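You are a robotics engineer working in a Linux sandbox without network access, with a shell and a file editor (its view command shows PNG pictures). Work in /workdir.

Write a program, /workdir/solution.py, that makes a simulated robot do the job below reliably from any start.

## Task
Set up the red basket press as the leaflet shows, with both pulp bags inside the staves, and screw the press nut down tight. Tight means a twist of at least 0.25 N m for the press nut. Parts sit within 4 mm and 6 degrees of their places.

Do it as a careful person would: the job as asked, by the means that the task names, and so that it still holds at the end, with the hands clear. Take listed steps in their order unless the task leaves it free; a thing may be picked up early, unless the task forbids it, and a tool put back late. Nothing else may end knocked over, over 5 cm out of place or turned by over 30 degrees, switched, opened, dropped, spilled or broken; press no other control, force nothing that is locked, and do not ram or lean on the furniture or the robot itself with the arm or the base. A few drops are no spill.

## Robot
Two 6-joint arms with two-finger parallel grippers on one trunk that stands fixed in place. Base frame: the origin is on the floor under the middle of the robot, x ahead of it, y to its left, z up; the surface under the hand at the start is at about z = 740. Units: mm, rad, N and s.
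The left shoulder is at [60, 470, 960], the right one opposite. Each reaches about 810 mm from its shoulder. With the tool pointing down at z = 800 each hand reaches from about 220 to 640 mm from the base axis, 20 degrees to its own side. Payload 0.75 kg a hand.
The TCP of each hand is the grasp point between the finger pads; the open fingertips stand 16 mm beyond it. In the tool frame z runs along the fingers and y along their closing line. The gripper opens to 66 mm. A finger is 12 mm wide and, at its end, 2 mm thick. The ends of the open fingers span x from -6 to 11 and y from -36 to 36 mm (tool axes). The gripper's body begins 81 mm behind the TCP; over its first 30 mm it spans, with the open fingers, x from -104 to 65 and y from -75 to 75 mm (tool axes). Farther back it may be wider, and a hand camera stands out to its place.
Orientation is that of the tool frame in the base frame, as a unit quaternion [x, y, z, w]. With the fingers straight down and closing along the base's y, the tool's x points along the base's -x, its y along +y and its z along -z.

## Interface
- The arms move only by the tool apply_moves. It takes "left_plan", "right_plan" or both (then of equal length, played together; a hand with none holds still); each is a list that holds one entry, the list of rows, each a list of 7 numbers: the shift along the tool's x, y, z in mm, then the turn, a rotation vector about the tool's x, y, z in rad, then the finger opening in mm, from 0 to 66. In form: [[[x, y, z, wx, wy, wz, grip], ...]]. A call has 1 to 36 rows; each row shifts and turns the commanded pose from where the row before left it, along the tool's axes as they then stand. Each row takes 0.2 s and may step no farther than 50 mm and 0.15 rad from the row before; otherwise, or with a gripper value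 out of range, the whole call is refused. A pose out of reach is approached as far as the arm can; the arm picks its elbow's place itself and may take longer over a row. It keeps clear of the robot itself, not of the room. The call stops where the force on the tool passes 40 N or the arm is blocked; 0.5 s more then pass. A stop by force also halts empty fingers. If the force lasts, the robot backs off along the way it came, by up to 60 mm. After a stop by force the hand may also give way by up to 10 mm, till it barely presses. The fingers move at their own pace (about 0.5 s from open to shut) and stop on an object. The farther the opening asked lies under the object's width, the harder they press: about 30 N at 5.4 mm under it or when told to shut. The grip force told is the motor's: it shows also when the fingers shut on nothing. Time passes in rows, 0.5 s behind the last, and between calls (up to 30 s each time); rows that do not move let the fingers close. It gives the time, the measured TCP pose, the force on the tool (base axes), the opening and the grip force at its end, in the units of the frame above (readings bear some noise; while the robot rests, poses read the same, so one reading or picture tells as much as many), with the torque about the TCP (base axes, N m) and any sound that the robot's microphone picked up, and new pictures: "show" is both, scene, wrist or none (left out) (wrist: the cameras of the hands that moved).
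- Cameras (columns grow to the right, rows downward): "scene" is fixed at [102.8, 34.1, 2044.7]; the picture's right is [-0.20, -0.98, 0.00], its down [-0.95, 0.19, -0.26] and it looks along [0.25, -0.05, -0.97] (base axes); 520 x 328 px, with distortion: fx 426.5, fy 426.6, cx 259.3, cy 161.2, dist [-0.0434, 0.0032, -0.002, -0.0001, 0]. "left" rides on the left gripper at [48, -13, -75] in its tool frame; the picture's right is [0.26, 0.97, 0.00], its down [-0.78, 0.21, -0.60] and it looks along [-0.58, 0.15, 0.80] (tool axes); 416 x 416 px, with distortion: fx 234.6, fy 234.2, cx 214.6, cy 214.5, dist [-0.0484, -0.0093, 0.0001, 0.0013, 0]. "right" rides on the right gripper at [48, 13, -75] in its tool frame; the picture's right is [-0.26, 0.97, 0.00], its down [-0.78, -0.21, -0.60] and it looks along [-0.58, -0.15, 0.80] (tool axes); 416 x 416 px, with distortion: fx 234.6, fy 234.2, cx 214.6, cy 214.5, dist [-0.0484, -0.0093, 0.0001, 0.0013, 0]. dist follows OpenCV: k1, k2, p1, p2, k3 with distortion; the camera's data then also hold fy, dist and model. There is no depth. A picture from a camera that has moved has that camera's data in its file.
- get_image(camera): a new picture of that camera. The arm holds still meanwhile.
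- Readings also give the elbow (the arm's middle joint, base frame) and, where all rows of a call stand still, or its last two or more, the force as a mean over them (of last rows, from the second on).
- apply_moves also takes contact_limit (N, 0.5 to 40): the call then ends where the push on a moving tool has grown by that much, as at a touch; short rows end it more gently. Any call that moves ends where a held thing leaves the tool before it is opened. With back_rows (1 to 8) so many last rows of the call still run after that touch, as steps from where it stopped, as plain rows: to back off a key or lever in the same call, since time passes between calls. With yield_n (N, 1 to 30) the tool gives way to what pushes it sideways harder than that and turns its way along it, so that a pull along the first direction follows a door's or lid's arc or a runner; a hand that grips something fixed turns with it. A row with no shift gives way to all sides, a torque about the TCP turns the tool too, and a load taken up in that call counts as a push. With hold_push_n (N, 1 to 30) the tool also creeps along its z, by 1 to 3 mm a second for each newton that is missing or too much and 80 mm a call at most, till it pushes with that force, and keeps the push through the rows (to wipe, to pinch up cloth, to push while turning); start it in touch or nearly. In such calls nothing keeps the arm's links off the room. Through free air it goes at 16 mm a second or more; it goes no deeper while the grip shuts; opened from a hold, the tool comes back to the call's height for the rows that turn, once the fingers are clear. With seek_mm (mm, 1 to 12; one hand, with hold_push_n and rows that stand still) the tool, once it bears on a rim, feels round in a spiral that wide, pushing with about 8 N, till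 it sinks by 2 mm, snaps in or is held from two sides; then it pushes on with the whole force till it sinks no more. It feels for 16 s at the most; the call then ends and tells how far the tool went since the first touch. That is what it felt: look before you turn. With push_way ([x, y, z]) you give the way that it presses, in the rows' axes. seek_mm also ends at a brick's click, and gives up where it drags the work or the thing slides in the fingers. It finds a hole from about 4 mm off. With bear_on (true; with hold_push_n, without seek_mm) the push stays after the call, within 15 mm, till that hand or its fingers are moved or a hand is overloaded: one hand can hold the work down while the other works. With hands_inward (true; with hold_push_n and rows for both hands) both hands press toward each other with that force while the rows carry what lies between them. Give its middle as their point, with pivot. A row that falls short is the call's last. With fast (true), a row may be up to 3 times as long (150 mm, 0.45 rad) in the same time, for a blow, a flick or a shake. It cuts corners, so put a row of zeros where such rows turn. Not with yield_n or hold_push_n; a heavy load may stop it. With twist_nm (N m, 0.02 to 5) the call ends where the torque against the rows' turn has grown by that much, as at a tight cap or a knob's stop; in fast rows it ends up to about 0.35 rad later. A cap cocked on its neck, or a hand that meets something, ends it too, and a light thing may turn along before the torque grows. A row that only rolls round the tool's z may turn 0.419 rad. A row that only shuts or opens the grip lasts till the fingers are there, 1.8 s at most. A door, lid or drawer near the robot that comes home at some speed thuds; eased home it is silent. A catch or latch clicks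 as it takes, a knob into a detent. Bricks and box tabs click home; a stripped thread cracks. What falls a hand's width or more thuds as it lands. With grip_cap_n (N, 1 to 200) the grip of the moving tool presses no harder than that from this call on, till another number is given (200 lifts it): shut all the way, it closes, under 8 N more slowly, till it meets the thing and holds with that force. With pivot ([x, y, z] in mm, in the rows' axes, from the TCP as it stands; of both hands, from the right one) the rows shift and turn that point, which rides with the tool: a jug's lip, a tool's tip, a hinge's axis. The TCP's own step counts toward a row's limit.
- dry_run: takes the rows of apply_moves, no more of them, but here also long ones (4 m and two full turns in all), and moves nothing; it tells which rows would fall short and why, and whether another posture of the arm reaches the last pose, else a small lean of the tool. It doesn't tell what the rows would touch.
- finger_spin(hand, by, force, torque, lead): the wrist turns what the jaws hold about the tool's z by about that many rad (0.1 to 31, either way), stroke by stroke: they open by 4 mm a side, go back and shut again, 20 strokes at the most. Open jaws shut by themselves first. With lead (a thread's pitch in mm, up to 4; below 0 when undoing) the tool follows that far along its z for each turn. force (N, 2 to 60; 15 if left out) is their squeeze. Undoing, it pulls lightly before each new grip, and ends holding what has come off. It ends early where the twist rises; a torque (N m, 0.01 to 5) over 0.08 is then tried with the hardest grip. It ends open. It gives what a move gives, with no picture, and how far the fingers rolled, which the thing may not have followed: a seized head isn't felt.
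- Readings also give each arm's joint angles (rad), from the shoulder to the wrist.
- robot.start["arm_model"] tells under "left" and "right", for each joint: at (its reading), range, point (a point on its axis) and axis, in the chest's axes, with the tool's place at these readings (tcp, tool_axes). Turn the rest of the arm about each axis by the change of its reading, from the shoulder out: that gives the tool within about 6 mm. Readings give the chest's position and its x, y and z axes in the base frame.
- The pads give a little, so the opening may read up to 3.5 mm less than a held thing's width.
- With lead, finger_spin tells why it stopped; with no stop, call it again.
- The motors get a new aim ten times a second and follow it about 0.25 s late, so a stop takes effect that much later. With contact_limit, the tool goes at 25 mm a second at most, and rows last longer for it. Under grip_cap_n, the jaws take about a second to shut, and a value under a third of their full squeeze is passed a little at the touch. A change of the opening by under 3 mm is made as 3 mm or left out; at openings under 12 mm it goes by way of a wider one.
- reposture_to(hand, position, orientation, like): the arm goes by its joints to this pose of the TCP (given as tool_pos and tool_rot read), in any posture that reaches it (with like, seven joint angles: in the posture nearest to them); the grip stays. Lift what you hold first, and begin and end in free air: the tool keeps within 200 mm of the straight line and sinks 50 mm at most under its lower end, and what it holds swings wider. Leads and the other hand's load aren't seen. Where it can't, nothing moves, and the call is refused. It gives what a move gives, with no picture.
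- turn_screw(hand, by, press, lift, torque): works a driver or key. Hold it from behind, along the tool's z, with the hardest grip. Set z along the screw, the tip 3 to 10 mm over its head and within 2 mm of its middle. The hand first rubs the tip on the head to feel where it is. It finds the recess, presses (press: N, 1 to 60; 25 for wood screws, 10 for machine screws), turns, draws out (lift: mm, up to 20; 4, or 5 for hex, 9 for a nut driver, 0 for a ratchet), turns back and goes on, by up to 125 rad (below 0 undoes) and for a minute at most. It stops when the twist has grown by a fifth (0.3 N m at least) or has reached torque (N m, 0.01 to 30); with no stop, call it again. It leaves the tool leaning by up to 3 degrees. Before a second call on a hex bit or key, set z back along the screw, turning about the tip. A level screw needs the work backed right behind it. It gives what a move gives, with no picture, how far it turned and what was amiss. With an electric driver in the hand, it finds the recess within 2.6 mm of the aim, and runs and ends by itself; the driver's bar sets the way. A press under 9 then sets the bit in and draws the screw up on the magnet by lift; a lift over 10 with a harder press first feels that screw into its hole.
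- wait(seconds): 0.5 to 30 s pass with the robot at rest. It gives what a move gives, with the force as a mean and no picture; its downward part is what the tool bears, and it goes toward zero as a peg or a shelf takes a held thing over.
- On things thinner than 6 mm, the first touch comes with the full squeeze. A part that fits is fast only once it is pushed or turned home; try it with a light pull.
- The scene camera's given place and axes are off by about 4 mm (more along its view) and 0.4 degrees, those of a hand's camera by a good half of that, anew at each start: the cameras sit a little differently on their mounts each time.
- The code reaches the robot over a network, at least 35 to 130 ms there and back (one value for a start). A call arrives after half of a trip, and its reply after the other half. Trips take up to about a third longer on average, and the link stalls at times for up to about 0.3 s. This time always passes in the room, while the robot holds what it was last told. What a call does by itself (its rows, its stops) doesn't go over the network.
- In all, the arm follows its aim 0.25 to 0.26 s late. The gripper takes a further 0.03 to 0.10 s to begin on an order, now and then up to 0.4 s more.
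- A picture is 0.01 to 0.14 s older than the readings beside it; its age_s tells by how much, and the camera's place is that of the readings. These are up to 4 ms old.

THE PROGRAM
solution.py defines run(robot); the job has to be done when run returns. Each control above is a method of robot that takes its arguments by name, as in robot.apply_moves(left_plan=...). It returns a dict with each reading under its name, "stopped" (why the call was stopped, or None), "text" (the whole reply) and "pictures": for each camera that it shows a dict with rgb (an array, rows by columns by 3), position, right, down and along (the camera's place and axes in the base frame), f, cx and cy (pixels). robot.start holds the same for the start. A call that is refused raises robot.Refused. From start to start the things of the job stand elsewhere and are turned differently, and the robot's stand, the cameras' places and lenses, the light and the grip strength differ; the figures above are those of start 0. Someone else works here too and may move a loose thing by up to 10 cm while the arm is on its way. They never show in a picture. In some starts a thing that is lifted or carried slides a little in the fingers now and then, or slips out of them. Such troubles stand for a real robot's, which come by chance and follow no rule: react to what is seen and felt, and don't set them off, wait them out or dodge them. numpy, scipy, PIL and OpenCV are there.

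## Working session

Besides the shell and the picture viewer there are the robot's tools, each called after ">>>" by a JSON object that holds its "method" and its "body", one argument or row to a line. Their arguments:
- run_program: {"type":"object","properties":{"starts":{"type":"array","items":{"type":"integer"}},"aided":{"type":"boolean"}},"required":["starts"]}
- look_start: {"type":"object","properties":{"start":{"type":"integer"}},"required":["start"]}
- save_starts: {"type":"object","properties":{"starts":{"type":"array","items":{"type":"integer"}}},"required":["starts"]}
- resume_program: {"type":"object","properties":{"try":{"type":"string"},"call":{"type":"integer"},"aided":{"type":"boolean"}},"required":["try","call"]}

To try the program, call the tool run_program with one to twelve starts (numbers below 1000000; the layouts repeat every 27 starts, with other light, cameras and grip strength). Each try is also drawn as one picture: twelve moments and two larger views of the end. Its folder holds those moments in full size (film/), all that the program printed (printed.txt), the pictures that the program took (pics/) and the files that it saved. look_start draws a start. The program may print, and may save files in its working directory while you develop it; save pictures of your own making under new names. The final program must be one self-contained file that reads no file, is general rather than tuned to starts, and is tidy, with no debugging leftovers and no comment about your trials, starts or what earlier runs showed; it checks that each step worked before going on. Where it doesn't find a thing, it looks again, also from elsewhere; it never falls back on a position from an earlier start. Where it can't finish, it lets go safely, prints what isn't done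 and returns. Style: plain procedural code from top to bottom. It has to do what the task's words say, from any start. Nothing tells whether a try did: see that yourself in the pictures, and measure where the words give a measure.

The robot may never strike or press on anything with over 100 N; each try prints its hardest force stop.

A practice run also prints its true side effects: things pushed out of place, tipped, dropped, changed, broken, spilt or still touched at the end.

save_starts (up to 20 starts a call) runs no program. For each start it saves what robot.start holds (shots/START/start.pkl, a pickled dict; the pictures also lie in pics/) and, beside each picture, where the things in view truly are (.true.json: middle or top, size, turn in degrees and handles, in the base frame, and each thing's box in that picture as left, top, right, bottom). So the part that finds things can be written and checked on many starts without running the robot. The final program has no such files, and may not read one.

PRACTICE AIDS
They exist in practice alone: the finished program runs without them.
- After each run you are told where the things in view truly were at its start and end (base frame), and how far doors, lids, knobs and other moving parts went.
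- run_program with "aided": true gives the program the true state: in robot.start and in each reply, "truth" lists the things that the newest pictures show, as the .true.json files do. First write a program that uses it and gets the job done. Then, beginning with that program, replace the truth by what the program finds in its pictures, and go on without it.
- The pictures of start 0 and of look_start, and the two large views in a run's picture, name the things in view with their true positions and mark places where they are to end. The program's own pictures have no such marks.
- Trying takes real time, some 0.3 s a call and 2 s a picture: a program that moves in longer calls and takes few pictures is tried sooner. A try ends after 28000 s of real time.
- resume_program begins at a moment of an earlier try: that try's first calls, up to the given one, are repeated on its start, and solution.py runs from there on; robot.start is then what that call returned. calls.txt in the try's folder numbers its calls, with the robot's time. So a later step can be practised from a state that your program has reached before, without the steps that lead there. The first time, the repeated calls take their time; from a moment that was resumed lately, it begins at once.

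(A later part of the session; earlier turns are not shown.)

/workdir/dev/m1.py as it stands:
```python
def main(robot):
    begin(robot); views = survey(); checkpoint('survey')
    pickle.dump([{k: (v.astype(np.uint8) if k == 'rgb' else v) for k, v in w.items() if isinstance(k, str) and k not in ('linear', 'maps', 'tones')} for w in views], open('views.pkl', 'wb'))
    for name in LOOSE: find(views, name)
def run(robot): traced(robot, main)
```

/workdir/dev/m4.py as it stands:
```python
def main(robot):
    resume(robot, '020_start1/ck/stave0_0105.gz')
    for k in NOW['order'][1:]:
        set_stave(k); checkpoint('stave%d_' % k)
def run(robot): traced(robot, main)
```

```bash
cd /workdir; wc -l dev/src/*.py dev/trace.py dev/m4.py dev/m1.py dev/m2.py; cat dev/src/1_geometry.py
```

```text
  146 dev/src/1_geometry.py
  213 dev/src/2_models.py
  363 dev/src/3_vision.py
  132 dev/src/4_search.py
  321 dev/src/5_motion.py
   47 dev/src/6_survey.py
  146 dev/src/7_grips.py
  182 dev/src/8_handling.py
    7 dev/src/9_run.py
   53 dev/trace.py
    5 dev/m4.py
    5 dev/m1.py
   34 dev/m2.py
 1654 total
"""Sets up the basket press: bags, staves, hoop, plate, block, washer and nut.

Every part has a mesh. The meshes are fitted to the edges in the pictures, and one Kalman filter keeps
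the poses of the parts together with the errors of the arms and of the cameras. Grips and paths are
chosen against that model, and each step is checked by sight or touch before the next one begins.
Units: mm, rad, N. Poses are 4 x 4 matrices; twists are (shift, turn) in the moving frame.
"""
import cv2
import numpy as np
from scipy.linalg import block_diag
from scipy.sparse.csgraph import dijkstra
from scipy.spatial.distance import cdist
from scipy.spatial.transform import Rotation

PI = np.pi
DEG = PI / 180
TABLE = 740.0
HANDS = ('left', 'right')
OTHER = {'left': 'right', 'right': 'left'}
RANDOM = np.random.default_rng(0)
norm = np.linalg.norm


class Trouble(Exception):
    """A step did not go as it should."""


def require(condition, complaint):
    if not condition:
        raise Trouble(complaint)


# ---------------------------------------------------------------- poses

def shift(x=0.0, y=0.0, z=0.0):
    p = np.stack(np.broadcast_arrays(x, y, z), -1)
    T = np.tile(np.eye(4), p.shape[:-1] + (1, 1))
    T[..., :3, 3] = p
    return T


def spin(axis, angle):
    """A turn about 'x', 'y' or 'z'."""
    i, j = {'x': (1, 2), 'y': (2, 0), 'z': (0, 1)}[axis]
    T = np.tile(np.eye(4), np.shape(angle) + (1, 1))
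    T[..., i, i] = T[..., j, j] = np.cos(angle)
    T[..., j, i] = np.sin(angle)
    T[..., i, j] = -np.sin(angle)
    return T


def pose(rotation, position):
    T = np.eye(4)
    T[:3, :3], T[:3, 3] = rotation, position
    return T


def inverse(T):
    return np.linalg.inv(T)


def apply(T, points):
    """Points (n x 3) moved by one pose, or by each of many."""
    return np.asarray(points, float) @ np.swapaxes(T[..., :3, :3], -1, -2) + (T[:3, 3] if T.ndim == 2 else T[..., None, :3, 3])


def from_twist(v):
    return pose(Rotation.from_rotvec(v[3:]).as_matrix(), v[:3])


def to_twist(T):
    return np.r_[T[:3, 3], Rotation.from_matrix(T[:3, :3]).as_rotvec()]


def adjoint(T):
    R = T[:3, :3]
    return np.block([[R, np.cross(T[:3, 3], R.T).T], [np.zeros((3, 3)), R]])


def unit(v):
    return v / (norm(v, axis=-1, keepdims=True) + 1e-12)


def yaw_of(T):
    return np.arctan2(T[1, 0], T[0, 0])


def wrap(angle, period=2 * PI):
    return (angle + period / 2) % period - period / 2


def pointing(heading, tilt):
    """The tool pointing down, its fingers leaning by tilt toward heading and closing across it."""
    return spin('z', heading) @ spin('y', PI - np.asarray(tilt))


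def combinations(*values):
    return [a.ravel() for a in np.meshgrid(*values, indexing='ij')]


# ---------------------------------------------------------------- the arms

SHOULDER = {'left': np.array([60.0, 470, 960]), 'right': np.array([60.0, -470, 960])}
AXES = 'zyyzyz'
LINKS = np.array([[0, 0, 0], [59.55, 0, 300], [0, 0, 200], [0, 0, 100], [0, 0, 104.75], [0, 0, 95.0]])
UPPER_ARM, FOREARM, WRIST = np.hypot(59.55, 300), 300.0, 199.75
CROOK = np.arctan2(59.55, 300)
LOWEST = np.array([-2.9, -1.5, CROOK + 0.2, -2.6, 0.2, -2.93])
HIGHEST = np.array([2.9, 1.205, 2.75, 2.6, 2.1, 2.93])


def link_poses(hand, q):
    """The frames of the six joints and of the TCP."""
    T, frames = shift(*SHOULDER[hand]), []
    for j in range(6):
        frames.append(T @ spin(AXES[j], q[..., j]))
        T = frames[-1] @ shift(*LINKS[j])
    return frames + [T]


def forward(hand, q):
    return link_poses(hand, q)[-1]


def jacobian(hand, q):
    """The TCP's twist for a turn of each joint."""
    frames = link_poses(hand, q)
    back = inverse(frames[-1])
    return np.stack([adjoint(back @ F)[:, 3 + 'xyz'.index(a)] for F, a in zip(frames, AXES)], 1)


def solve_joints(hand, T):
    """Joint angles for TCP poses, with the wrist bent downward; out of reach the elbow is straight."""
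    w = T[..., :3, 3] - WRIST * T[..., :3, 2] - SHOULDER[hand]
    waist = np.arctan2(w[..., 1], w[..., 0])
    bend = np.arccos(np.clip(((w * w).sum(-1) - UPPER_ARM ** 2 - FOREARM ** 2) / (2 * UPPER_ARM * FOREARM), -1, 1))
    shoulder = (np.arctan2(np.hypot(w[..., 0], w[..., 1]), w[..., 2]) - CROOK
                - np.arctan2(FOREARM * np.sin(bend), UPPER_ARM + FOREARM * np.cos(bend)))
    M = spin('y', -shoulder - bend - CROOK) @ spin('z', -waist) @ T
    return np.stack([waist, shoulder, bend + CROOK, np.arctan2(M[..., 1, 2], M[..., 0, 2]),
                     np.arccos(np.clip(M[..., 2, 2], -1, 1)), np.arctan2(M[..., 2, 1], -M[..., 2, 0])], -1)


def joint_room(q):
    """How far the joints stay inside their usable ranges."""
    return np.minimum(q - LOWEST, HIGHEST - q).min(-1)
```

```bash
cd /workdir; cat dev/src/2_models.py
```

```text
# ---------------------------------------------------------------- meshes

def loft(loops):
    """Quads between closed loops that run anticlockwise, up the outside and in over the top."""
    a = np.array(loops, float)
    b = np.roll(a, -1, 1)
    return np.stack([a[:-1], b[:-1], b[1:], a[1:]], 2).reshape(-1, 4, 3)


def level(outline, z):
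    return np.c_[outline, np.full(len(outline), z)]


def circle(r, n, phase=0.0):
    a = np.arange(n) * 2 * PI / n + phase
    return r * np.c_[np.cos(a), np.sin(a)]


def rectangle(x0, x1, y0, y1):
    return np.array([[x1, y1], [x0, y1], [x0, y0], [x1, y0]], float)


def lathe(profile, n=32, phase=0.0):
    return loft([level(circle(r, n, phase), z) for r, z in profile])


def prism(outline, z0, z1):
    middle = outline * 0 + outline.mean(0)
    return loft([level(middle, z0), level(outline, z0), level(outline, z1), level(middle, z1)])


def box(x0, x1, y0, y1, z0, z1):
    return prism(rectangle(x0, x1, y0, y1), z0, z1)


def around(quads, n):
    return np.concatenate([apply(spin('z', 2 * PI * i / n), quads) for i in range(n)])


def normals(quads):
    return unit(np.cross(quads[:, 2] - quads[:, 0], quads[:, 3] - quads[:, 1]))


def mesh(*pieces):
    """Faces and edges from pieces: (quads, colours of tops and sides, how far their edges are trusted)."""
    quads = np.concatenate([p[0] for p in pieces])
    colours = np.concatenate([np.tile(np.array(p[1], float), (len(p[0]), 1, 1)) for p in pieces])
    colour = colours[:, 1] + (colours[:, 0] - colours[:, 1]) * np.maximum(normals(quads)[:, 2:], 0)
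    trust = np.concatenate([np.full(len(p[0]), p[2]) for p in pieces])
    shared = {}
    for face, corners in enumerate(np.round(quads + 1e-4, 2)):
        for k in range(4):
            a, b = tuple(corners[k]), tuple(corners[(k + 1) % 4])
            if a != b:
                shared.setdefault((min(a, b), max(a, b)), []).append(face)
    ends = np.array(list(shared))
    faces = np.array([(f[0], f[-1]) for f in shared.values()])
    sides = normals(quads)[faces]
    flat = np.where(faces[:, 0] == faces[:, 1], 0, (sides[:, 0] * sides[:, 1]).sum(1))
    keep = (flat < 0.9999) & (trust[faces].max(1) > 0)
    return dict(quads=quads, colour=colour, ends=ends[keep], sides=sides[keep], sharp=flat[keep] < 0.75,
                trust=trust[faces].max(1)[keep])


def merged(placed):
    """One mesh from (mesh, pose) pairs."""
    moved = [dict(m, quads=apply(T, m['quads']), ends=apply(T, m['ends']), sides=m['sides'] @ T[:3, :3].T) for m, T in placed]
    return {key: np.concatenate([m[key] for m in moved]) for key in moved[0]}


def slab(x0, x1, y0, y1, z0, z1, inner=-1e3, outer=1e3, lean=0.0):
    """A solid for clearance checks: a box, cut to the ring between two radii and leant about y."""
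    return np.array([x0, y0, z0]), np.array([x1, y1, z1]), inner, outer, lean


def ring(inner, outer, z0, z1):
    return slab(-1e3, 1e3, -1e3, 1e3, z0, z1, inner or -1e3, outer)


def surface_points(quads, spacing):
    """Points on the quads, about that far apart."""
    points = []
    for a, b, c, d in quads:
        u, v = combinations(*[np.linspace(0, 1, int(max(norm(p - q), norm(r - s)) / spacing * 1.5) + 2)
                              for p, q, r, s in ((a, b, d, c), (a, d, b, c))])
        points.append(np.c_[(1 - u) * (1 - v), u * (1 - v), u * v, (1 - u) * v] @ np.array([a, b, c, d]))
    points = np.concatenate(points)
    points = points[np.argsort(-norm(points - points.mean(0), axis=1))]
    return points[np.unique(np.round(points / spacing), axis=0, return_index=True)[1]]


# ---------------------------------------------------------------- the parts of the press

WOOD, BLACK = (150, 118, 85), (38, 38, 45)
RED, DULL_RED, BRIGHT_RED = ((165, 90, 82), (84, 19, 12)), ((108, 55, 51),) * 2, ((175, 88, 76), (115, 45, 30))
OAK, PINE, WALNUT = ((222, 156, 92), (134, 81, 22)), ((240, 190, 133), (175, 130, 78)), ((81, 48, 27), (61, 30, 7))
IRON, BRASS, STEEL = ((86, 80, 78), (38, 25, 16)), ((252, 178, 55), (152, 100, 27)), ((200, 188, 178),) * 2
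CLOTH, VARNISH = ((245, 218, 172), (195, 170, 140)), ((150, 110, 88), (66, 36, 9))
PAPER, HOLE, SEAM = ((232, 215, 199),) * 2, ((48, 13, 9),) * 2, ((165, 130, 90),) * 2
FLOOR, RIM, SOCKET_RADIUS, SPINDLE_TOP = 30.0, 56.0, 56.3, 190.0
STAVE_LENGTH, BAG_HEIGHT, LEAFLET_LEAN = 110.0, 70.0, 0.497
RACK_SLOTS = shift(*combinations(66 * np.arange(-1.5, 2), 50.0 * np.arange(-1, 2), [8.0]))


def base_mesh():
    corner, t = 1 / np.cos(PI / 12), np.tan(PI / 12)
    cell = np.array([[65.6, 65.6 * t], [47.8, 47.8 * t], [47.8, -47.8 * t], [65.6, -65.6 * t]])
    socket = rectangle(SOCKET_RADIUS - 5.45, SOCKET_RADIUS + 5.45, -11, 11)
    return mesh((lathe([(96.2, 28.5), (96.2, 46)], 48), RED, 0.15), (lathe([(96.2, 46), (92.7, 46)], 48), RED, 0.6),
                (lathe([(92.7, 46), (92.7, 23.5)], 48), RED, 0.15), (lathe([(92.7, 23.5), (0, 23.5)], 48), DULL_RED, 0),
                (lathe([(65.6 * corner, 23.5), (65.6 * corner, RIM)], 12, PI / 12), RED, 0.15),
                (lathe([(47.8 * corner, RIM), (47.8 * corner, 23.5)], 12, PI / 12), RED, 0),
                (around(loft([level(cell, RIM), level(socket, RIM)]), 12), RED, 1),
                (around(loft([level(socket, RIM), level(socket, FLOOR)]), 12), HOLE, 0),
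                (box(-4.4, 4.4, -47.8, 47.8, FLOOR, 42), RED, 0),
                (lathe([(5.7, 42), (5.7, SPINDLE_TOP), (0, SPINDLE_TOP)], 24), STEEL, 0.3),
                (around(lathe([(6, 4), (6, 7), (0, 7)], 6) + [117, 0, 0], 3), STEEL, 0.1),
                (around(lathe([(14, 0), (14, 4), (0, 4)], 8) + [117, 0, 0], 3), DULL_RED, 0))


def bag_mesh():
    a = np.linspace(-1, 1, 17) * np.arccos(8.5 / 45.4)
    outline = 45.4 * np.c_[np.cos(a), np.sin(a)] - [26.7, 0]
    foot = [(0, 0), (0.8, 0), (0.95, 2.5), (0.95, 4.5), (1, 12)]
    loops = [level(outline * size + [26.7, 0], z) for size, z in foot + [(size, BAG_HEIGHT - z) for size, z in foot[::-1]]]
    return mesh(*[(loft(loops[a:b + 1]), colours, 0.5) for a, b, colours in
                  ((0, 2, CLOTH), (2, 3, SEAM), (3, 6, CLOTH), (6, 7, SEAM), (7, 9, CLOTH))])


def stave_mesh():
    def outline(x, y, bevel):
        half = np.array([[x, y - bevel], [x - bevel, y], [bevel - x, y], [-x, y - bevel]])
        return np.r_[half, -half]
    end, full = outline(4, 9.5, 0.3), outline(5, 10.5, 1)
    return mesh((loft([level(0 * end, 0), level(end, 0), level(full, 1.5), level(full, STAVE_LENGTH - 1.5),
                       level(end, STAVE_LENGTH), level(0 * end, STAVE_LENGTH)]), OAK, 1))


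def bore(r, height, colours=HOLE):
    return lathe([(r, height), (r, 0)], 24), colours, 1


def nut_mesh():
    ball = lathe([(6.8 * np.sin(t), -6.8 * np.cos(t)) for t in np.linspace(0, PI, 7)], 12) + [23.5, 0, 0]
    neck = apply(spin('y', PI / 2), lathe([(5, 13), (5, 23.5)], 10))
    return mesh((lathe([(6.5, 0), (14, 0), (14, 22), (6.5, 22)], 24), BRIGHT_RED, 1), bore(6.5, 22),
                (around(np.concatenate([ball, neck]) + [0, 0, 13.7], 4), BRIGHT_RED, 1))


# For each kind: its mesh, its solids and the turn about z that leaves it the same (0: any).
KINDS = {
    'base': (base_mesh(), [ring(0, 96, 0, FLOOR), ring(92, 96, 0, 46), ring(47.5, 67, 0, RIM), ring(0, 6, 0, SPINDLE_TOP),
                           slab(-4.5, 4.5, -48, 48, 0, 42), ring(0, 131, 0, 9), slab(-120, -90, -6, 6, 20, 40)], 2 * PI),
    'bag': (bag_mesh(), [slab(8.2, 46, -46, 46, 0, BAG_HEIGHT, outer=45.2)], 2 * PI),
    'stave': (stave_mesh(), [slab(-5, 5, -10.5, 10.5, 0, STAVE_LENGTH)], PI),
    'hoop': (mesh((lathe([(68, 0), (68, 22), (53.6, 22), (53.6, 19)], 48), IRON, 1),
                  (lathe([(53.6, 19), (64, 19), (64, 0), (68, 0)], 48), IRON, 0)),
             [ring(64, 68, 0, 22), ring(53.6, 68, 19, 22)], 0),
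    'plate': (mesh((lathe([(6.7, 0), (45, 0), (45, 14), (20, 14), (20, 50), (6.7, 50)], 36), PINE, 1), bore(6.7, 50, WALNUT)),
              [ring(0, 45, 0, 14), ring(0, 20, 0, 50)], 0),
    'block': (mesh((box(-18, 18, -44, 44, 0, 24), VARNISH, 1), (lathe([(6.8, 24.05), (0, 24.05)], 20), HOLE, 1)),
              [slab(-18, 18, -44, 44, 0, 24)], PI),
    'washer': (mesh((lathe([(6.5, 0), (17, 0), (17, 6), (6.5, 6)]), BRASS, 1), bore(6.5, 6, WALNUT)),
               [ring(0, 17, 0, 6)], 0),
    'stand': (mesh((box(-20, 20, -20, 20, 0, 6), WALNUT, 1), (lathe([(9, 6), (9, 16), (0, 16)], 12), WALNUT, 0)),
              [ring(0, 28, 0, 6), ring(0, 9, 0, 16)], PI / 2),
    'nut': (nut_mesh(), [ring(0, 14, 0, 22), slab(-30.3, 30.3, -6.8, 6.8, 7, 20.5), slab(-6.8, 6.8, -30.3, 30.3, 7, 20.5)], PI / 2),
    'rack': (mesh((box(-114.5, 114.5, -77.5, 77.5, 0, 8), WALNUT, 0.2),
                  *[(box(x - 15.5, x + 15.5, -77.5, 77.5, 8, 30), WALNUT, 0.2) for x in 66 * np.arange(-1.5, 2)]),
             [slab(-115, 115, -78, 78, 0, 30)], PI),
    'leaflet': (mesh((apply(spin('y', LEAFLET_LEAN), box(0, 2, -210, 210, 0, 304)), PAPER, 0.3)),
                [slab(0, 6, -212, 212, 0, 306, lean=LEAFLET_LEAN), slab(0, 185, -212, 212, 0, 4)], 2 * PI),
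}
KINDS = {kind: dict(zip(('mesh', 'solids', 'period'), entry)) for kind, entry in KINDS.items()}
for entry in KINDS.values():
    corners = entry['mesh']['quads'].reshape(-1, 3)
    entry['middle'] = (corners.min(0) + corners.max(0)) / 2
    entry['radius'] = norm(corners - entry['middle'], axis=1).max()
    low, high = corners.min(0), corners.max(0)
    entry['marks'] = np.c_[tuple(combinations(*np.c_[low, high][:2] * 0.7, [0, 6, min(high[2], 45)]))]


# ---------------------------------------------------------------- the shape of the hands

# Cross-sections of a finger: z, x from, x to, and y from, y to beyond half the opening.
FINGER = np.array([[-81, -20, 20, 7, 30], [-60, -18, 26, 7, 27], [-51, -17, 31, 6, 27], [-43, -15, 29, 5.5, 26],
                   [-39, -14, 24, 5, 24], [-8, -6, 17, 2, 11], [16, 2.5, 12, 0, 2.5]])
PAD = np.array([5.0, 0, 7])
FINGER_POINTS = surface_points(loft([level(rectangle(*s[1:]), s[0]) for s in FINGER[4:]]), 6)
FINGER_ROOTS = np.array([[x, 17, z, 12] for x, z in ((-6, -48), (6, -48), (19, -50), (-8, -70), (10, -70))])
HAND_BALLS = np.array([[x, y, -97, 19] for x in (-14, 8) for y in np.linspace(-58, 58, 6)]
                      + [[-50, 0, -110, 20], [-80, -9, -112, 26], [-80, 9, -112, 26], [0, 0, -135, 38], [0, 0, -170, 34],
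                         [0, 0, -200, 34], [30, 0, -100, 14]], float)
CAMERA_BALL = {'left': [53, -14, -83, 17], 'right': [53, 14, -83, 17]}


def hand_balls(hand, gap):
    """Centres (in the tool frame, for one opening or many) and radii of balls that cover the hand."""
    finger = np.r_[np.c_[FINGER_POINTS, np.zeros(len(FINGER_POINTS))], FINGER_ROOTS]
    balls = np.r_[finger, finger * [1, -1, 1, 1], HAND_BALLS, [CAMERA_BALL[hand]]]
    side = np.r_[np.repeat([0.5, -0.5], len(finger)), np.zeros(len(HAND_BALLS) + 1)]
    return balls[:, :3] + np.multiply.outer(gap, side)[..., None] * [0, 1, 0], balls[:, 3]


def hand_quads(gap):
    """What a hand hides from a camera, a little oversize."""
    sections = FINGER + [0, -1.2, 1.2, -1.2, 1.2] + np.r_[np.zeros((6, 5)), [[1.5, 0, 0, 0, 0]]]
    fingers = [loft([level(rectangle(x0, x1, *sorted((side * (gap / 2 + y0), side * (gap / 2 + y1)))), z)
                     for z, x0, x1, y0, y1 in sections]) for side in (1, -1)]
    return np.concatenate(fingers + [box(-32, 26, -75, 75, -113, -82), box(-104, -32, -24, 24, -135, -88),
                                     box(-30, 30, -35, 35, -215, -113), box(26, 66, -28, 28, -110, -84)])
```

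```bash
cd /workdir; cat dev/src/3_vision.py
```

```text
# ---------------------------------------------------------------- what is believed, and how firmly

# A thing (or camera) has a pose in its parent's frame and six places in the covariance. An arm has twelve:
# the fixed offsets of its joint readings, and a slack that changes as it moves.
THINGS, ARMS, NOW = {}, {}, {}
JOINT_OFFSETS = np.array([1.2, 0.7, 0.7, 3.5, 2, 3.5]) * DEG
JOINT_SLACK = np.array([1, 1, 1.5, 3, 3, 3]) * 1e-3
SWELL = 0.2


def frame(name):
    """The pose of a hand, camera or thing, and how its twist depends on the filter's errors."""
    J = np.zeros((6, len(NOW['cov'])))
    if name == 'table':
        return np.eye(4), J
    if name in ARMS:
        arm = ARMS[name]
        q = arm['q'] + arm['offset'] + arm['slack']
        J[:, arm['at']] = np.tile(jacobian(name, q), 2)
        return forward(name, q), J
    thing = THINGS[name]
    T, J = frame(thing['parent'])
    J = adjoint(inverse(thing['T'])) @ J
    J[:, thing['at']] += np.eye(6)
    return T @ thing['T'], J


def where(name):
    if name == 'table':
        return np.eye(4)
    if name in ARMS:
        return forward(name, ARMS[name]['q'] + ARMS[name]['offset'] + ARMS[name]['slack'])
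    return where(THINGS[name]['parent']) @ THINGS[name]['T']


def new_places(sd):
    n = len(NOW['cov'])
    NOW['cov'] = np.pad(NOW['cov'], (0, len(sd)))
    NOW['cov'][n:, n:] = np.diag(np.square(sd))
    return slice(n, n + len(sd))


def spread(sd, about=np.eye(4)):
    """The covariance of a thing's twist, from deviations along the axes of a frame on it."""
    A = adjoint(about) * sd
    return A @ A.T


def put(name, parent, T, cov):
    """Believes afresh that the thing has this pose in its parent's frame."""
    if name not in THINGS:
        THINGS[name] = dict(kind=name.split()[0], at=new_places(np.zeros(6)))
    at = THINGS[name]['at']
    THINGS[name].update(parent=parent, T=T, lost=False)
    NOW['cov'][at, :] = NOW['cov'][:, at] = 0
    NOW['cov'][at, at] = cov


def forget(name):
    THINGS[name]['lost'] = True


def loosen(name, cov):
    at = THINGS[name]['at']
    NOW['cov'][at, at] += cov


def relative(name, to):
    """The pose of a thing in another frame, and how it depends on the filter's errors."""
    (T, J), (To, Jo) = frame(name), frame(to)
    T = inverse(To) @ T
    return T, J - adjoint(inverse(T)) @ Jo


def correct(H, information, pull, noise):
    """The Kalman step for evidence on the twist H x, given as information and gradient."""
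    PH = NOW['cov'] @ H.T
    gain = inverse(np.eye(6) + information @ (H @ PH + noise))
    x = PH @ gain @ pull
    cov = NOW['cov'] - PH @ gain @ information @ PH.T
    NOW['cov'] = (cov + cov.T) / 2
    for arm in ARMS.values():
        arm['offset'] = arm['offset'] + x[arm['at']][:6]
        arm['slack'] = arm['slack'] + x[arm['at']][6:]
    for thing in THINGS.values():
        thing['T'] = thing['T'] @ from_twist(x[thing['at']])


def note_readings(reply):
    """Takes in the readings of a reply; the slack is forgotten as far as the arm has moved."""
    NOW['reply'] = reply
    for hand, arm in ARMS.items():
        q = solve_joints(hand, pose(Rotation.from_quat(reply[hand + '_tool_rot']).as_matrix(), reply[hand + '_tool_pos']))
        kept = np.exp(-np.abs(q - arm['q']).max() / 0.6)
        at = slice(arm['at'].start + 6, arm['at'].stop)
        NOW['cov'][at, :] *= kept
        NOW['cov'][:, at] *= kept
        NOW['cov'][at, at] += np.diag(JOINT_SLACK ** 2 * (1 - kept ** 2))
        arm.update(q=q, slack=arm['slack'] * kept, gap=reply[hand + '_finger_gap'])


def camera_pose(picture):
    u, _, v = np.linalg.svd(np.array([picture['right'], picture['down'], picture['along']]).T)
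    return pose(u @ v, picture['position'])


def begin_beliefs(start):
    THINGS.clear()
    NOW.update(cov=np.zeros((0, 0)), lens={})
    for hand in HANDS:
        ARMS[hand] = dict(at=new_places(np.r_[JOINT_OFFSETS, JOINT_SLACK]), q=np.zeros(6), offset=np.zeros(6), slack=np.zeros(6))
    note_readings(start)
    for name, picture in start['pictures'].items():
        parent = name if name in HANDS else 'table'
        sd = [2.5, 2.5, 4.5, 0.005, 0.005, 0.005] if name in HANDS else [4, 4, 9, 0.008, 0.008, 0.008]
        put('camera ' + name, parent, inverse(where(parent)) @ camera_pose(picture), spread(sd))
        NOW['lens'][name] = dict(picture, rgb=None, size=picture['rgb'].shape[1::-1])


def parts(but=()):
    return [name for name, thing in THINGS.items() if thing['kind'] in KINDS and not thing['lost'] and name not in but]


def kind_of(name):
    return KINDS[name.split()[0]]


def children(name):
    return [child for child in parts() if THINGS[child]['parent'] == name]


def middle_of(name):
    return apply(where(name), kind_of(name)['middle'])


# ---------------------------------------------------------------- pictures and what they should show

def view_of(name, picture):
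    """A picture with the camera's pose and the arms as they stand now."""
    rgb = picture['rgb'].astype(np.float32)
    return dict(picture, name=name, rgb=rgb, size=rgb.shape[1::-1], camera=where('camera ' + name), arms=arm_quads(),
                linear=cv2.GaussianBlur(((rgb + 8) / 263) ** 2.2, (0, 0), 0.5))


def pixels(lens, X):
    """Where points in the camera's frame show in its picture."""
    k1, k2, p1, p2, k3 = lens['dist']
    x, y = X[..., 0] / np.maximum(X[..., 2], 1), X[..., 1] / np.maximum(X[..., 2], 1)
    r2 = np.minimum(x * x + y * y, 2.2)
    g = 1 + r2 * (k1 + r2 * (k2 + r2 * k3))
    return np.stack([lens['f'] * (x * g + 2 * p1 * x * y + p2 * (r2 + 2 * x * x)) + lens['cx'],
                     lens['fy'] * (y * g + p1 * (r2 + 2 * y * y) + 2 * p2 * x * y) + lens['cy']], -1)


def in_picture(lens, uv, border=3):
    return (uv > border).all(-1) & (uv < np.array(lens['size']) - 1 - border).all(-1)


def arm_quads(hands=HANDS):
    quads = []
    for hand in hands:
        arm = ARMS[hand]
        frames = link_poses(hand, arm['q'] + arm['offset'])
        quads += [apply(where(hand), hand_quads(arm['gap'])), apply(frames[0], box(-50, 50, -55, 55, -130, 30)),
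                  apply(frames[1], box(-25, 60, -45, 45, -20, 325)), apply(frames[2], box(-30, 30, -45, 45, -25, 310))]
    return np.concatenate(quads)


def backdrop(view, but=()):
    """Faces and colours of the arms and of all known parts."""
    shapes = [(apply(where(name), kind_of(name)['mesh']['quads']), kind_of(name)['mesh']['colour']) for name in parts(but)]
    return [np.concatenate(a) for a in zip((view['arms'], np.tile(BLACK, (len(view['arms']), 1))), *shapes)]


def cast(eye, rays, quads, colours):
    """The distance and the colour that each ray meets."""
    V = quads - eye
    N = normals(quads)
    offset = (N * V[:, 0]).sum(1)
    axis = unit(rays.mean(0))
    centre = V.mean(1)
    width = np.arcsin(np.minimum(norm(V - centre[:, None], axis=2).max(1) / norm(centre, axis=1), 1))
    near = np.arccos(np.clip(unit(centre) @ axis, -1, 1)) < np.arccos(min((rays @ axis).min(), 1)) + width * (1 + (width > 1.5))
    facing = np.flatnonzero((offset < 0) & near)
    distance = np.where(rays[:, 2] < -1e-3, (TABLE - eye[2]) / np.minimum(rays[:, 2], -1e-3), 5e3)
    face = np.full(len(rays), -1)
    walls, r = np.cross(np.roll(V[facing], -1, 1), V[facing]).astype(np.float32), rays.astype(np.float32)
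    i, j = np.nonzero((r @ walls[:, 0].T >= 0) & (r @ walls[:, 2].T >= 0))
    hit = ((r[i] * walls[j, 1]).sum(1) >= 0) & ((r[i] * walls[j, 3]).sum(1) >= 0)
    i, j = i[hit], facing[j[hit]]
    far = offset[j] / np.minimum((rays[i] * N[j]).sum(1), -1e-9)
    order = np.argsort(-far)
    order = order[far[order] < distance[i[order]]]
    distance[i[order]], face[i[order]] = far[order], j[order]
    return distance, np.where(face[:, None] < 0, WOOD, colours[face])


def edge_samples(lens, shape, T, others, most=500, border=3):
    """Points on the edges of a mesh that the camera should see, with the step of colour across each."""
    eye = lens['camera'][:3, 3]
    local_eye = apply(inverse(T), eye)
    a, b = shape['ends'][:, 0], shape['ends'][:, 1]
    front = ((local_eye - a)[:, None] * shape['sides']).sum(2) > 0
    sight = (a + b) / 2 - local_eye
    length = norm(np.cross(b - a, unit(sight)), axis=1) / norm(sight, axis=1) * lens['f']
    length *= np.where(shape['sharp'], front.any(1), front[:, 0] != front[:, 1])
    count = np.diff(np.r_[0, np.floor(np.cumsum(length) / max(2.5, length.sum() / most) + 0.5)]).astype(int)
    e = np.repeat(np.arange(len(a)), count)
    t = (np.arange(len(e)) - np.repeat(np.cumsum(count) - count, count) + 0.5) / count[e]
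    points = a[e] + (b - a)[e] * t[:, None]
    seen = inverse(lens['camera']) @ T
    uv = pixels(lens, apply(seen, points))
    ok = in_picture(lens, uv, border) & (apply(seen, points)[:, 2] > 10)
    if ok.sum() < 6:
        return None
    e, points, uv = e[ok], points[ok], uv[ok]
    along = unit(b - a)[e]
    across = unit(pixels(lens, apply(seen, points + 0.2 * along)) - uv)[:, ::-1] * [-1, 1]
    side = unit(np.cross(points - local_eye, along))
    side *= np.sign(((pixels(lens, apply(seen, points + 0.2 * side)) - uv) * across).sum(1))[:, None]
    rays = np.concatenate([unit(points - local_eye) + side * k / lens['f'] for k in (-0.15, 0.15, -1.3, 1.3)]) @ T[:3, :3].T
    met, colour = cast(eye, unit(rays), np.r_[others[0], apply(T, shape['quads'])], np.r_[others[1], shape['colour']])
    met, colour = met.reshape(4, -1), np.log(colour.reshape(4, -1, 3) + 20)
    step = colour[3] - colour[2]
    ok = ((met[:2].min(0) > norm(points - local_eye, axis=1) * 0.996 - 2.5) & (norm(step, axis=1) > 0.12)
          & (norm(colour[1] - colour[0] - step, axis=1) < 0.4))
    if ok.sum() < 6:
        return None
    points, uv = points[ok], uv[ok]
    moves = np.r_[np.eye(3)[:, None] + 0 * points, np.cross(np.eye(3)[:, None], points)]
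    motion = np.moveaxis(pixels(lens, apply(seen, points + 1e-4 * moves)) - uv, 0, 2) / 1e-4
    swell = (pixels(lens, apply(seen, points + 0.1 * unit(shape['sides'][e[ok]].sum(1)))) - uv) / 0.1
    return dict(points=points, uv=uv, across=across[ok], step=unit(step[ok]), trust=shape['trust'][e[ok]], motion=motion,
                swell=swell, share=ok.sum() / count.sum())


def edge_peaks(view, samples, reach):
    """Offsets and strengths of the strongest edges across each sample."""
    offsets = np.arange(-reach - 0.5, reach + 0.51, 0.5)
    across = samples['across']
    profile = 0
    for k in (-1, 0, 1):
        at = ((samples['uv'] + k * across[:, ::-1] * [1, -1])[:, None] + offsets[:, None] * across[:, None]).astype(np.float32)
        profile = profile + cv2.remap(view['linear'], at[..., 0], at[..., 1], cv2.INTER_CUBIC, borderMode=cv2.BORDER_REPLICATE) / 3
    mean = profile.mean(1, keepdims=True) + 0.02
    slope = (profile[:, 2:] - profile[:, :-2]) / mean / 2.2
    strength = np.maximum((slope * samples['step'][:, None]).sum(2), 0.3 * norm(slope, axis=2))
    gain = (mean / (cv2.blur(profile, (9, 1))[:, 2:-2] + 0.02)).mean(2)
    a, b, c = strength[:, :-2], strength[:, 1:-1], strength[:, 2:]
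    height = np.where((b >= a) & (b > c), b, 0) * gain
    best = np.arange(len(b))[:, None], np.argsort(-height, 1)[:, :4]
    return offsets[2:-2][best[1]] + 0.25 * (a - c)[best] / np.minimum((a - 2 * b + c)[best], -1e-9) * (height[best] > 0), height[best]


def gradients(view, blur):
    """The relative change of each colour along the columns and rows, with a blank border of 80 px."""
    if blur not in view:
        soft = cv2.GaussianBlur(view['rgb'], (0, 0), blur)
        g = np.stack(np.gradient(soft, axis=(1, 0)), 2) / (cv2.GaussianBlur(soft, (0, 0), 2) + 20)[:, :, None]
        view[blur] = np.pad(g.reshape(g.shape[:2] + (6,)) * np.float32(blur / 0.12), ((80, 80), (80, 80), (0, 0)))
    return view[blur]


def edge_filters(samples, keep):
    return (samples['across'][keep][:, :, None] * samples['step'][keep][:, None]).reshape(-1, 6).astype(np.float32)


def coarse_twist(view, samples, cov):
    """The likeliest twist within the prior, by drawing ever closer round the best draws."""
    keep = slice(None, None, len(samples['uv']) // 150 + 1)
    motion, filters, trust = samples['motion'][keep], edge_filters(samples, keep), samples['trust'][keep]
    values, vectors = np.linalg.eigh(cov)
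    root = vectors * np.sqrt(np.maximum(values, 0))
    motion = (motion @ root).astype(np.float32)
    reach = np.sqrt((motion ** 2).sum((1, 2)).mean())
    draws = RANDOM.normal(size=(int(np.clip(150 * reach, 300, 4000)), 6)) * 1.3
    width = min(reach / 3, 4.0)
    while True:
        G = gradients(view, 2.0 if width > 2 else 1.2)
        at = np.rint(samples['uv'][keep][..., None] + motion @ draws.T.astype(np.float32) + 80).astype(int)
        response = G[np.clip(at[:, 1], 0, G.shape[0] - 1), np.clip(at[:, 0], 0, G.shape[1] - 1)] @ filters[:, :, None]
        score = trust @ np.tanh(np.maximum(response[..., 0], 0)) / trust.sum() - 0.004 * (draws ** 2).sum(1)
        best = draws[np.argsort(-score)[:12]]
        if width < 0.7:
            return root @ best[0]
        flat = motion.reshape(-1, 6)
        steps = np.linalg.cholesky(inverse(flat.T @ flat / len(motion) / (0.6 * width) ** 2 + 2 * np.eye(6)))
        draws = np.r_[best, np.repeat(best, 40, 0) + RANDOM.normal(size=(480, 6)) @ steps.T]
        width *= 0.65


def fit_edges(view, shape, T, cov, others):
    """Fits a mesh to the picture near the pose T. Gives the twist, the evidence and the match (0 to 1).
    A seventh unknown lets the mesh swell, so that its apparent thickness says little about its distance."""
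    samples = edge_samples(view, shape, T, others)
    if samples is None:
        return None
    x = np.zeros(7)
    if np.einsum('nij,jk,nik->n', samples['motion'], cov, samples['motion']).mean() > 1.5 ** 2:
        x[:6] = coarse_twist(view, samples, cov)
    cov = block_diag(cov, SWELL ** 2)
    for reach, widths in ((5, (2, 1.5, 1.2, 1)), (3, (1, 0.8, 0.7, 0.7))):
        samples = edge_samples(view, shape, T @ from_twist(x[:6]), others, 900)
        if samples is None:
            return None
        offsets, heights = edge_peaks(view, samples, reach)
        J = np.einsum('ni,nij->nj', samples['across'], np.dstack([samples['motion'], samples['swell']]))
        offsets = offsets + (J[:, :6] @ x[:6])[:, None]
        merit = heights ** 2 / (heights ** 2 + 0.12 ** 2) * np.sqrt(heights / (heights.max(1, keepdims=True) + 1e-9))
        for width in widths:
            like = merit * np.exp(-0.5 * ((offsets - (J @ x)[:, None]) / width) ** 2)
            total = like.sum(1)
            found = total / (total + 0.15)
            weight = found * samples['trust'] / width ** 2 / 3
            information, pull = J.T @ (J * weight[:, None]), J.T @ (weight * (like * offsets).sum(1) / (total + 1e-12))
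            scaled = np.linalg.solve(np.eye(7) + information @ cov, pull)
            x = cov @ scaled
    shared = information[:6, 6] / (information[6, 6] + SWELL ** -2)
    trace_edges(samples, found, (like * offsets).sum(1) / (total + 1e-12) - J @ x, x)  #D
    return dict(twist=x[:6], information=information[:6, :6] - np.outer(shared, information[6, :6]), pull=pull[:6] - shared * pull[6],
                match=np.average(found, weights=samples['trust']), surprise=x @ scaled, count=len(found),
                share=samples['share'], uv=samples['uv'])


def shape_of(name):
    """The mesh to look for, and the parts in it: the rack is seen together with its staves."""
    if name != 'rack':
        return kind_of(name)['mesh'], [name]
    staves = [THINGS[s]['T'] for s in children(name)] if name in THINGS else RACK_SLOTS
    return merged([(KINDS['rack']['mesh'], np.eye(4))] + [(KINDS['stave']['mesh'], T) for T in staves]), [name] + children(name)


def measure(view, name, doubt=0.0):
    """Fits a known part in a picture, allowing it this much further covariance, and changes no belief."""
    camera = 'camera ' + view['name']
    H = relative(name, camera)[1]
    shape, members = shape_of(name)
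    noise = spread([0.1, 0.1, 0.1, 0.001, 0.001, 0.001])
    view.update(camera=where(camera), arms=arm_quads())
    fit = fit_edges(view, shape, where(name), H @ NOW['cov'] @ H.T + noise + doubt, backdrop(view, members))
    if fit is not None:
        fit.update(name=name, H=H, doubt=doubt, noise=noise + np.diag((0.04 * fit['twist']) ** 2))
    trace_fit(view, name, fit)  #D
    return fit


def convincing(fit, match=0.55):
    return fit is not None and fit['count'] >= 20 and fit['match'] > match + 0.1 * (fit['count'] < 40) and fit['surprise'] < 30


def accept(fit):
    loosen(fit['name'], fit['doubt'])
    correct(fit['H'], fit['information'], fit['pull'], fit['noise'])


def observe(view, name, doubt=0.0):
    """Updates the beliefs from the part's edges, if they are where they should be."""
    fit = measure(view, name, doubt)
    if convincing(fit):
        accept(fit)
    return convincing(fit)
```

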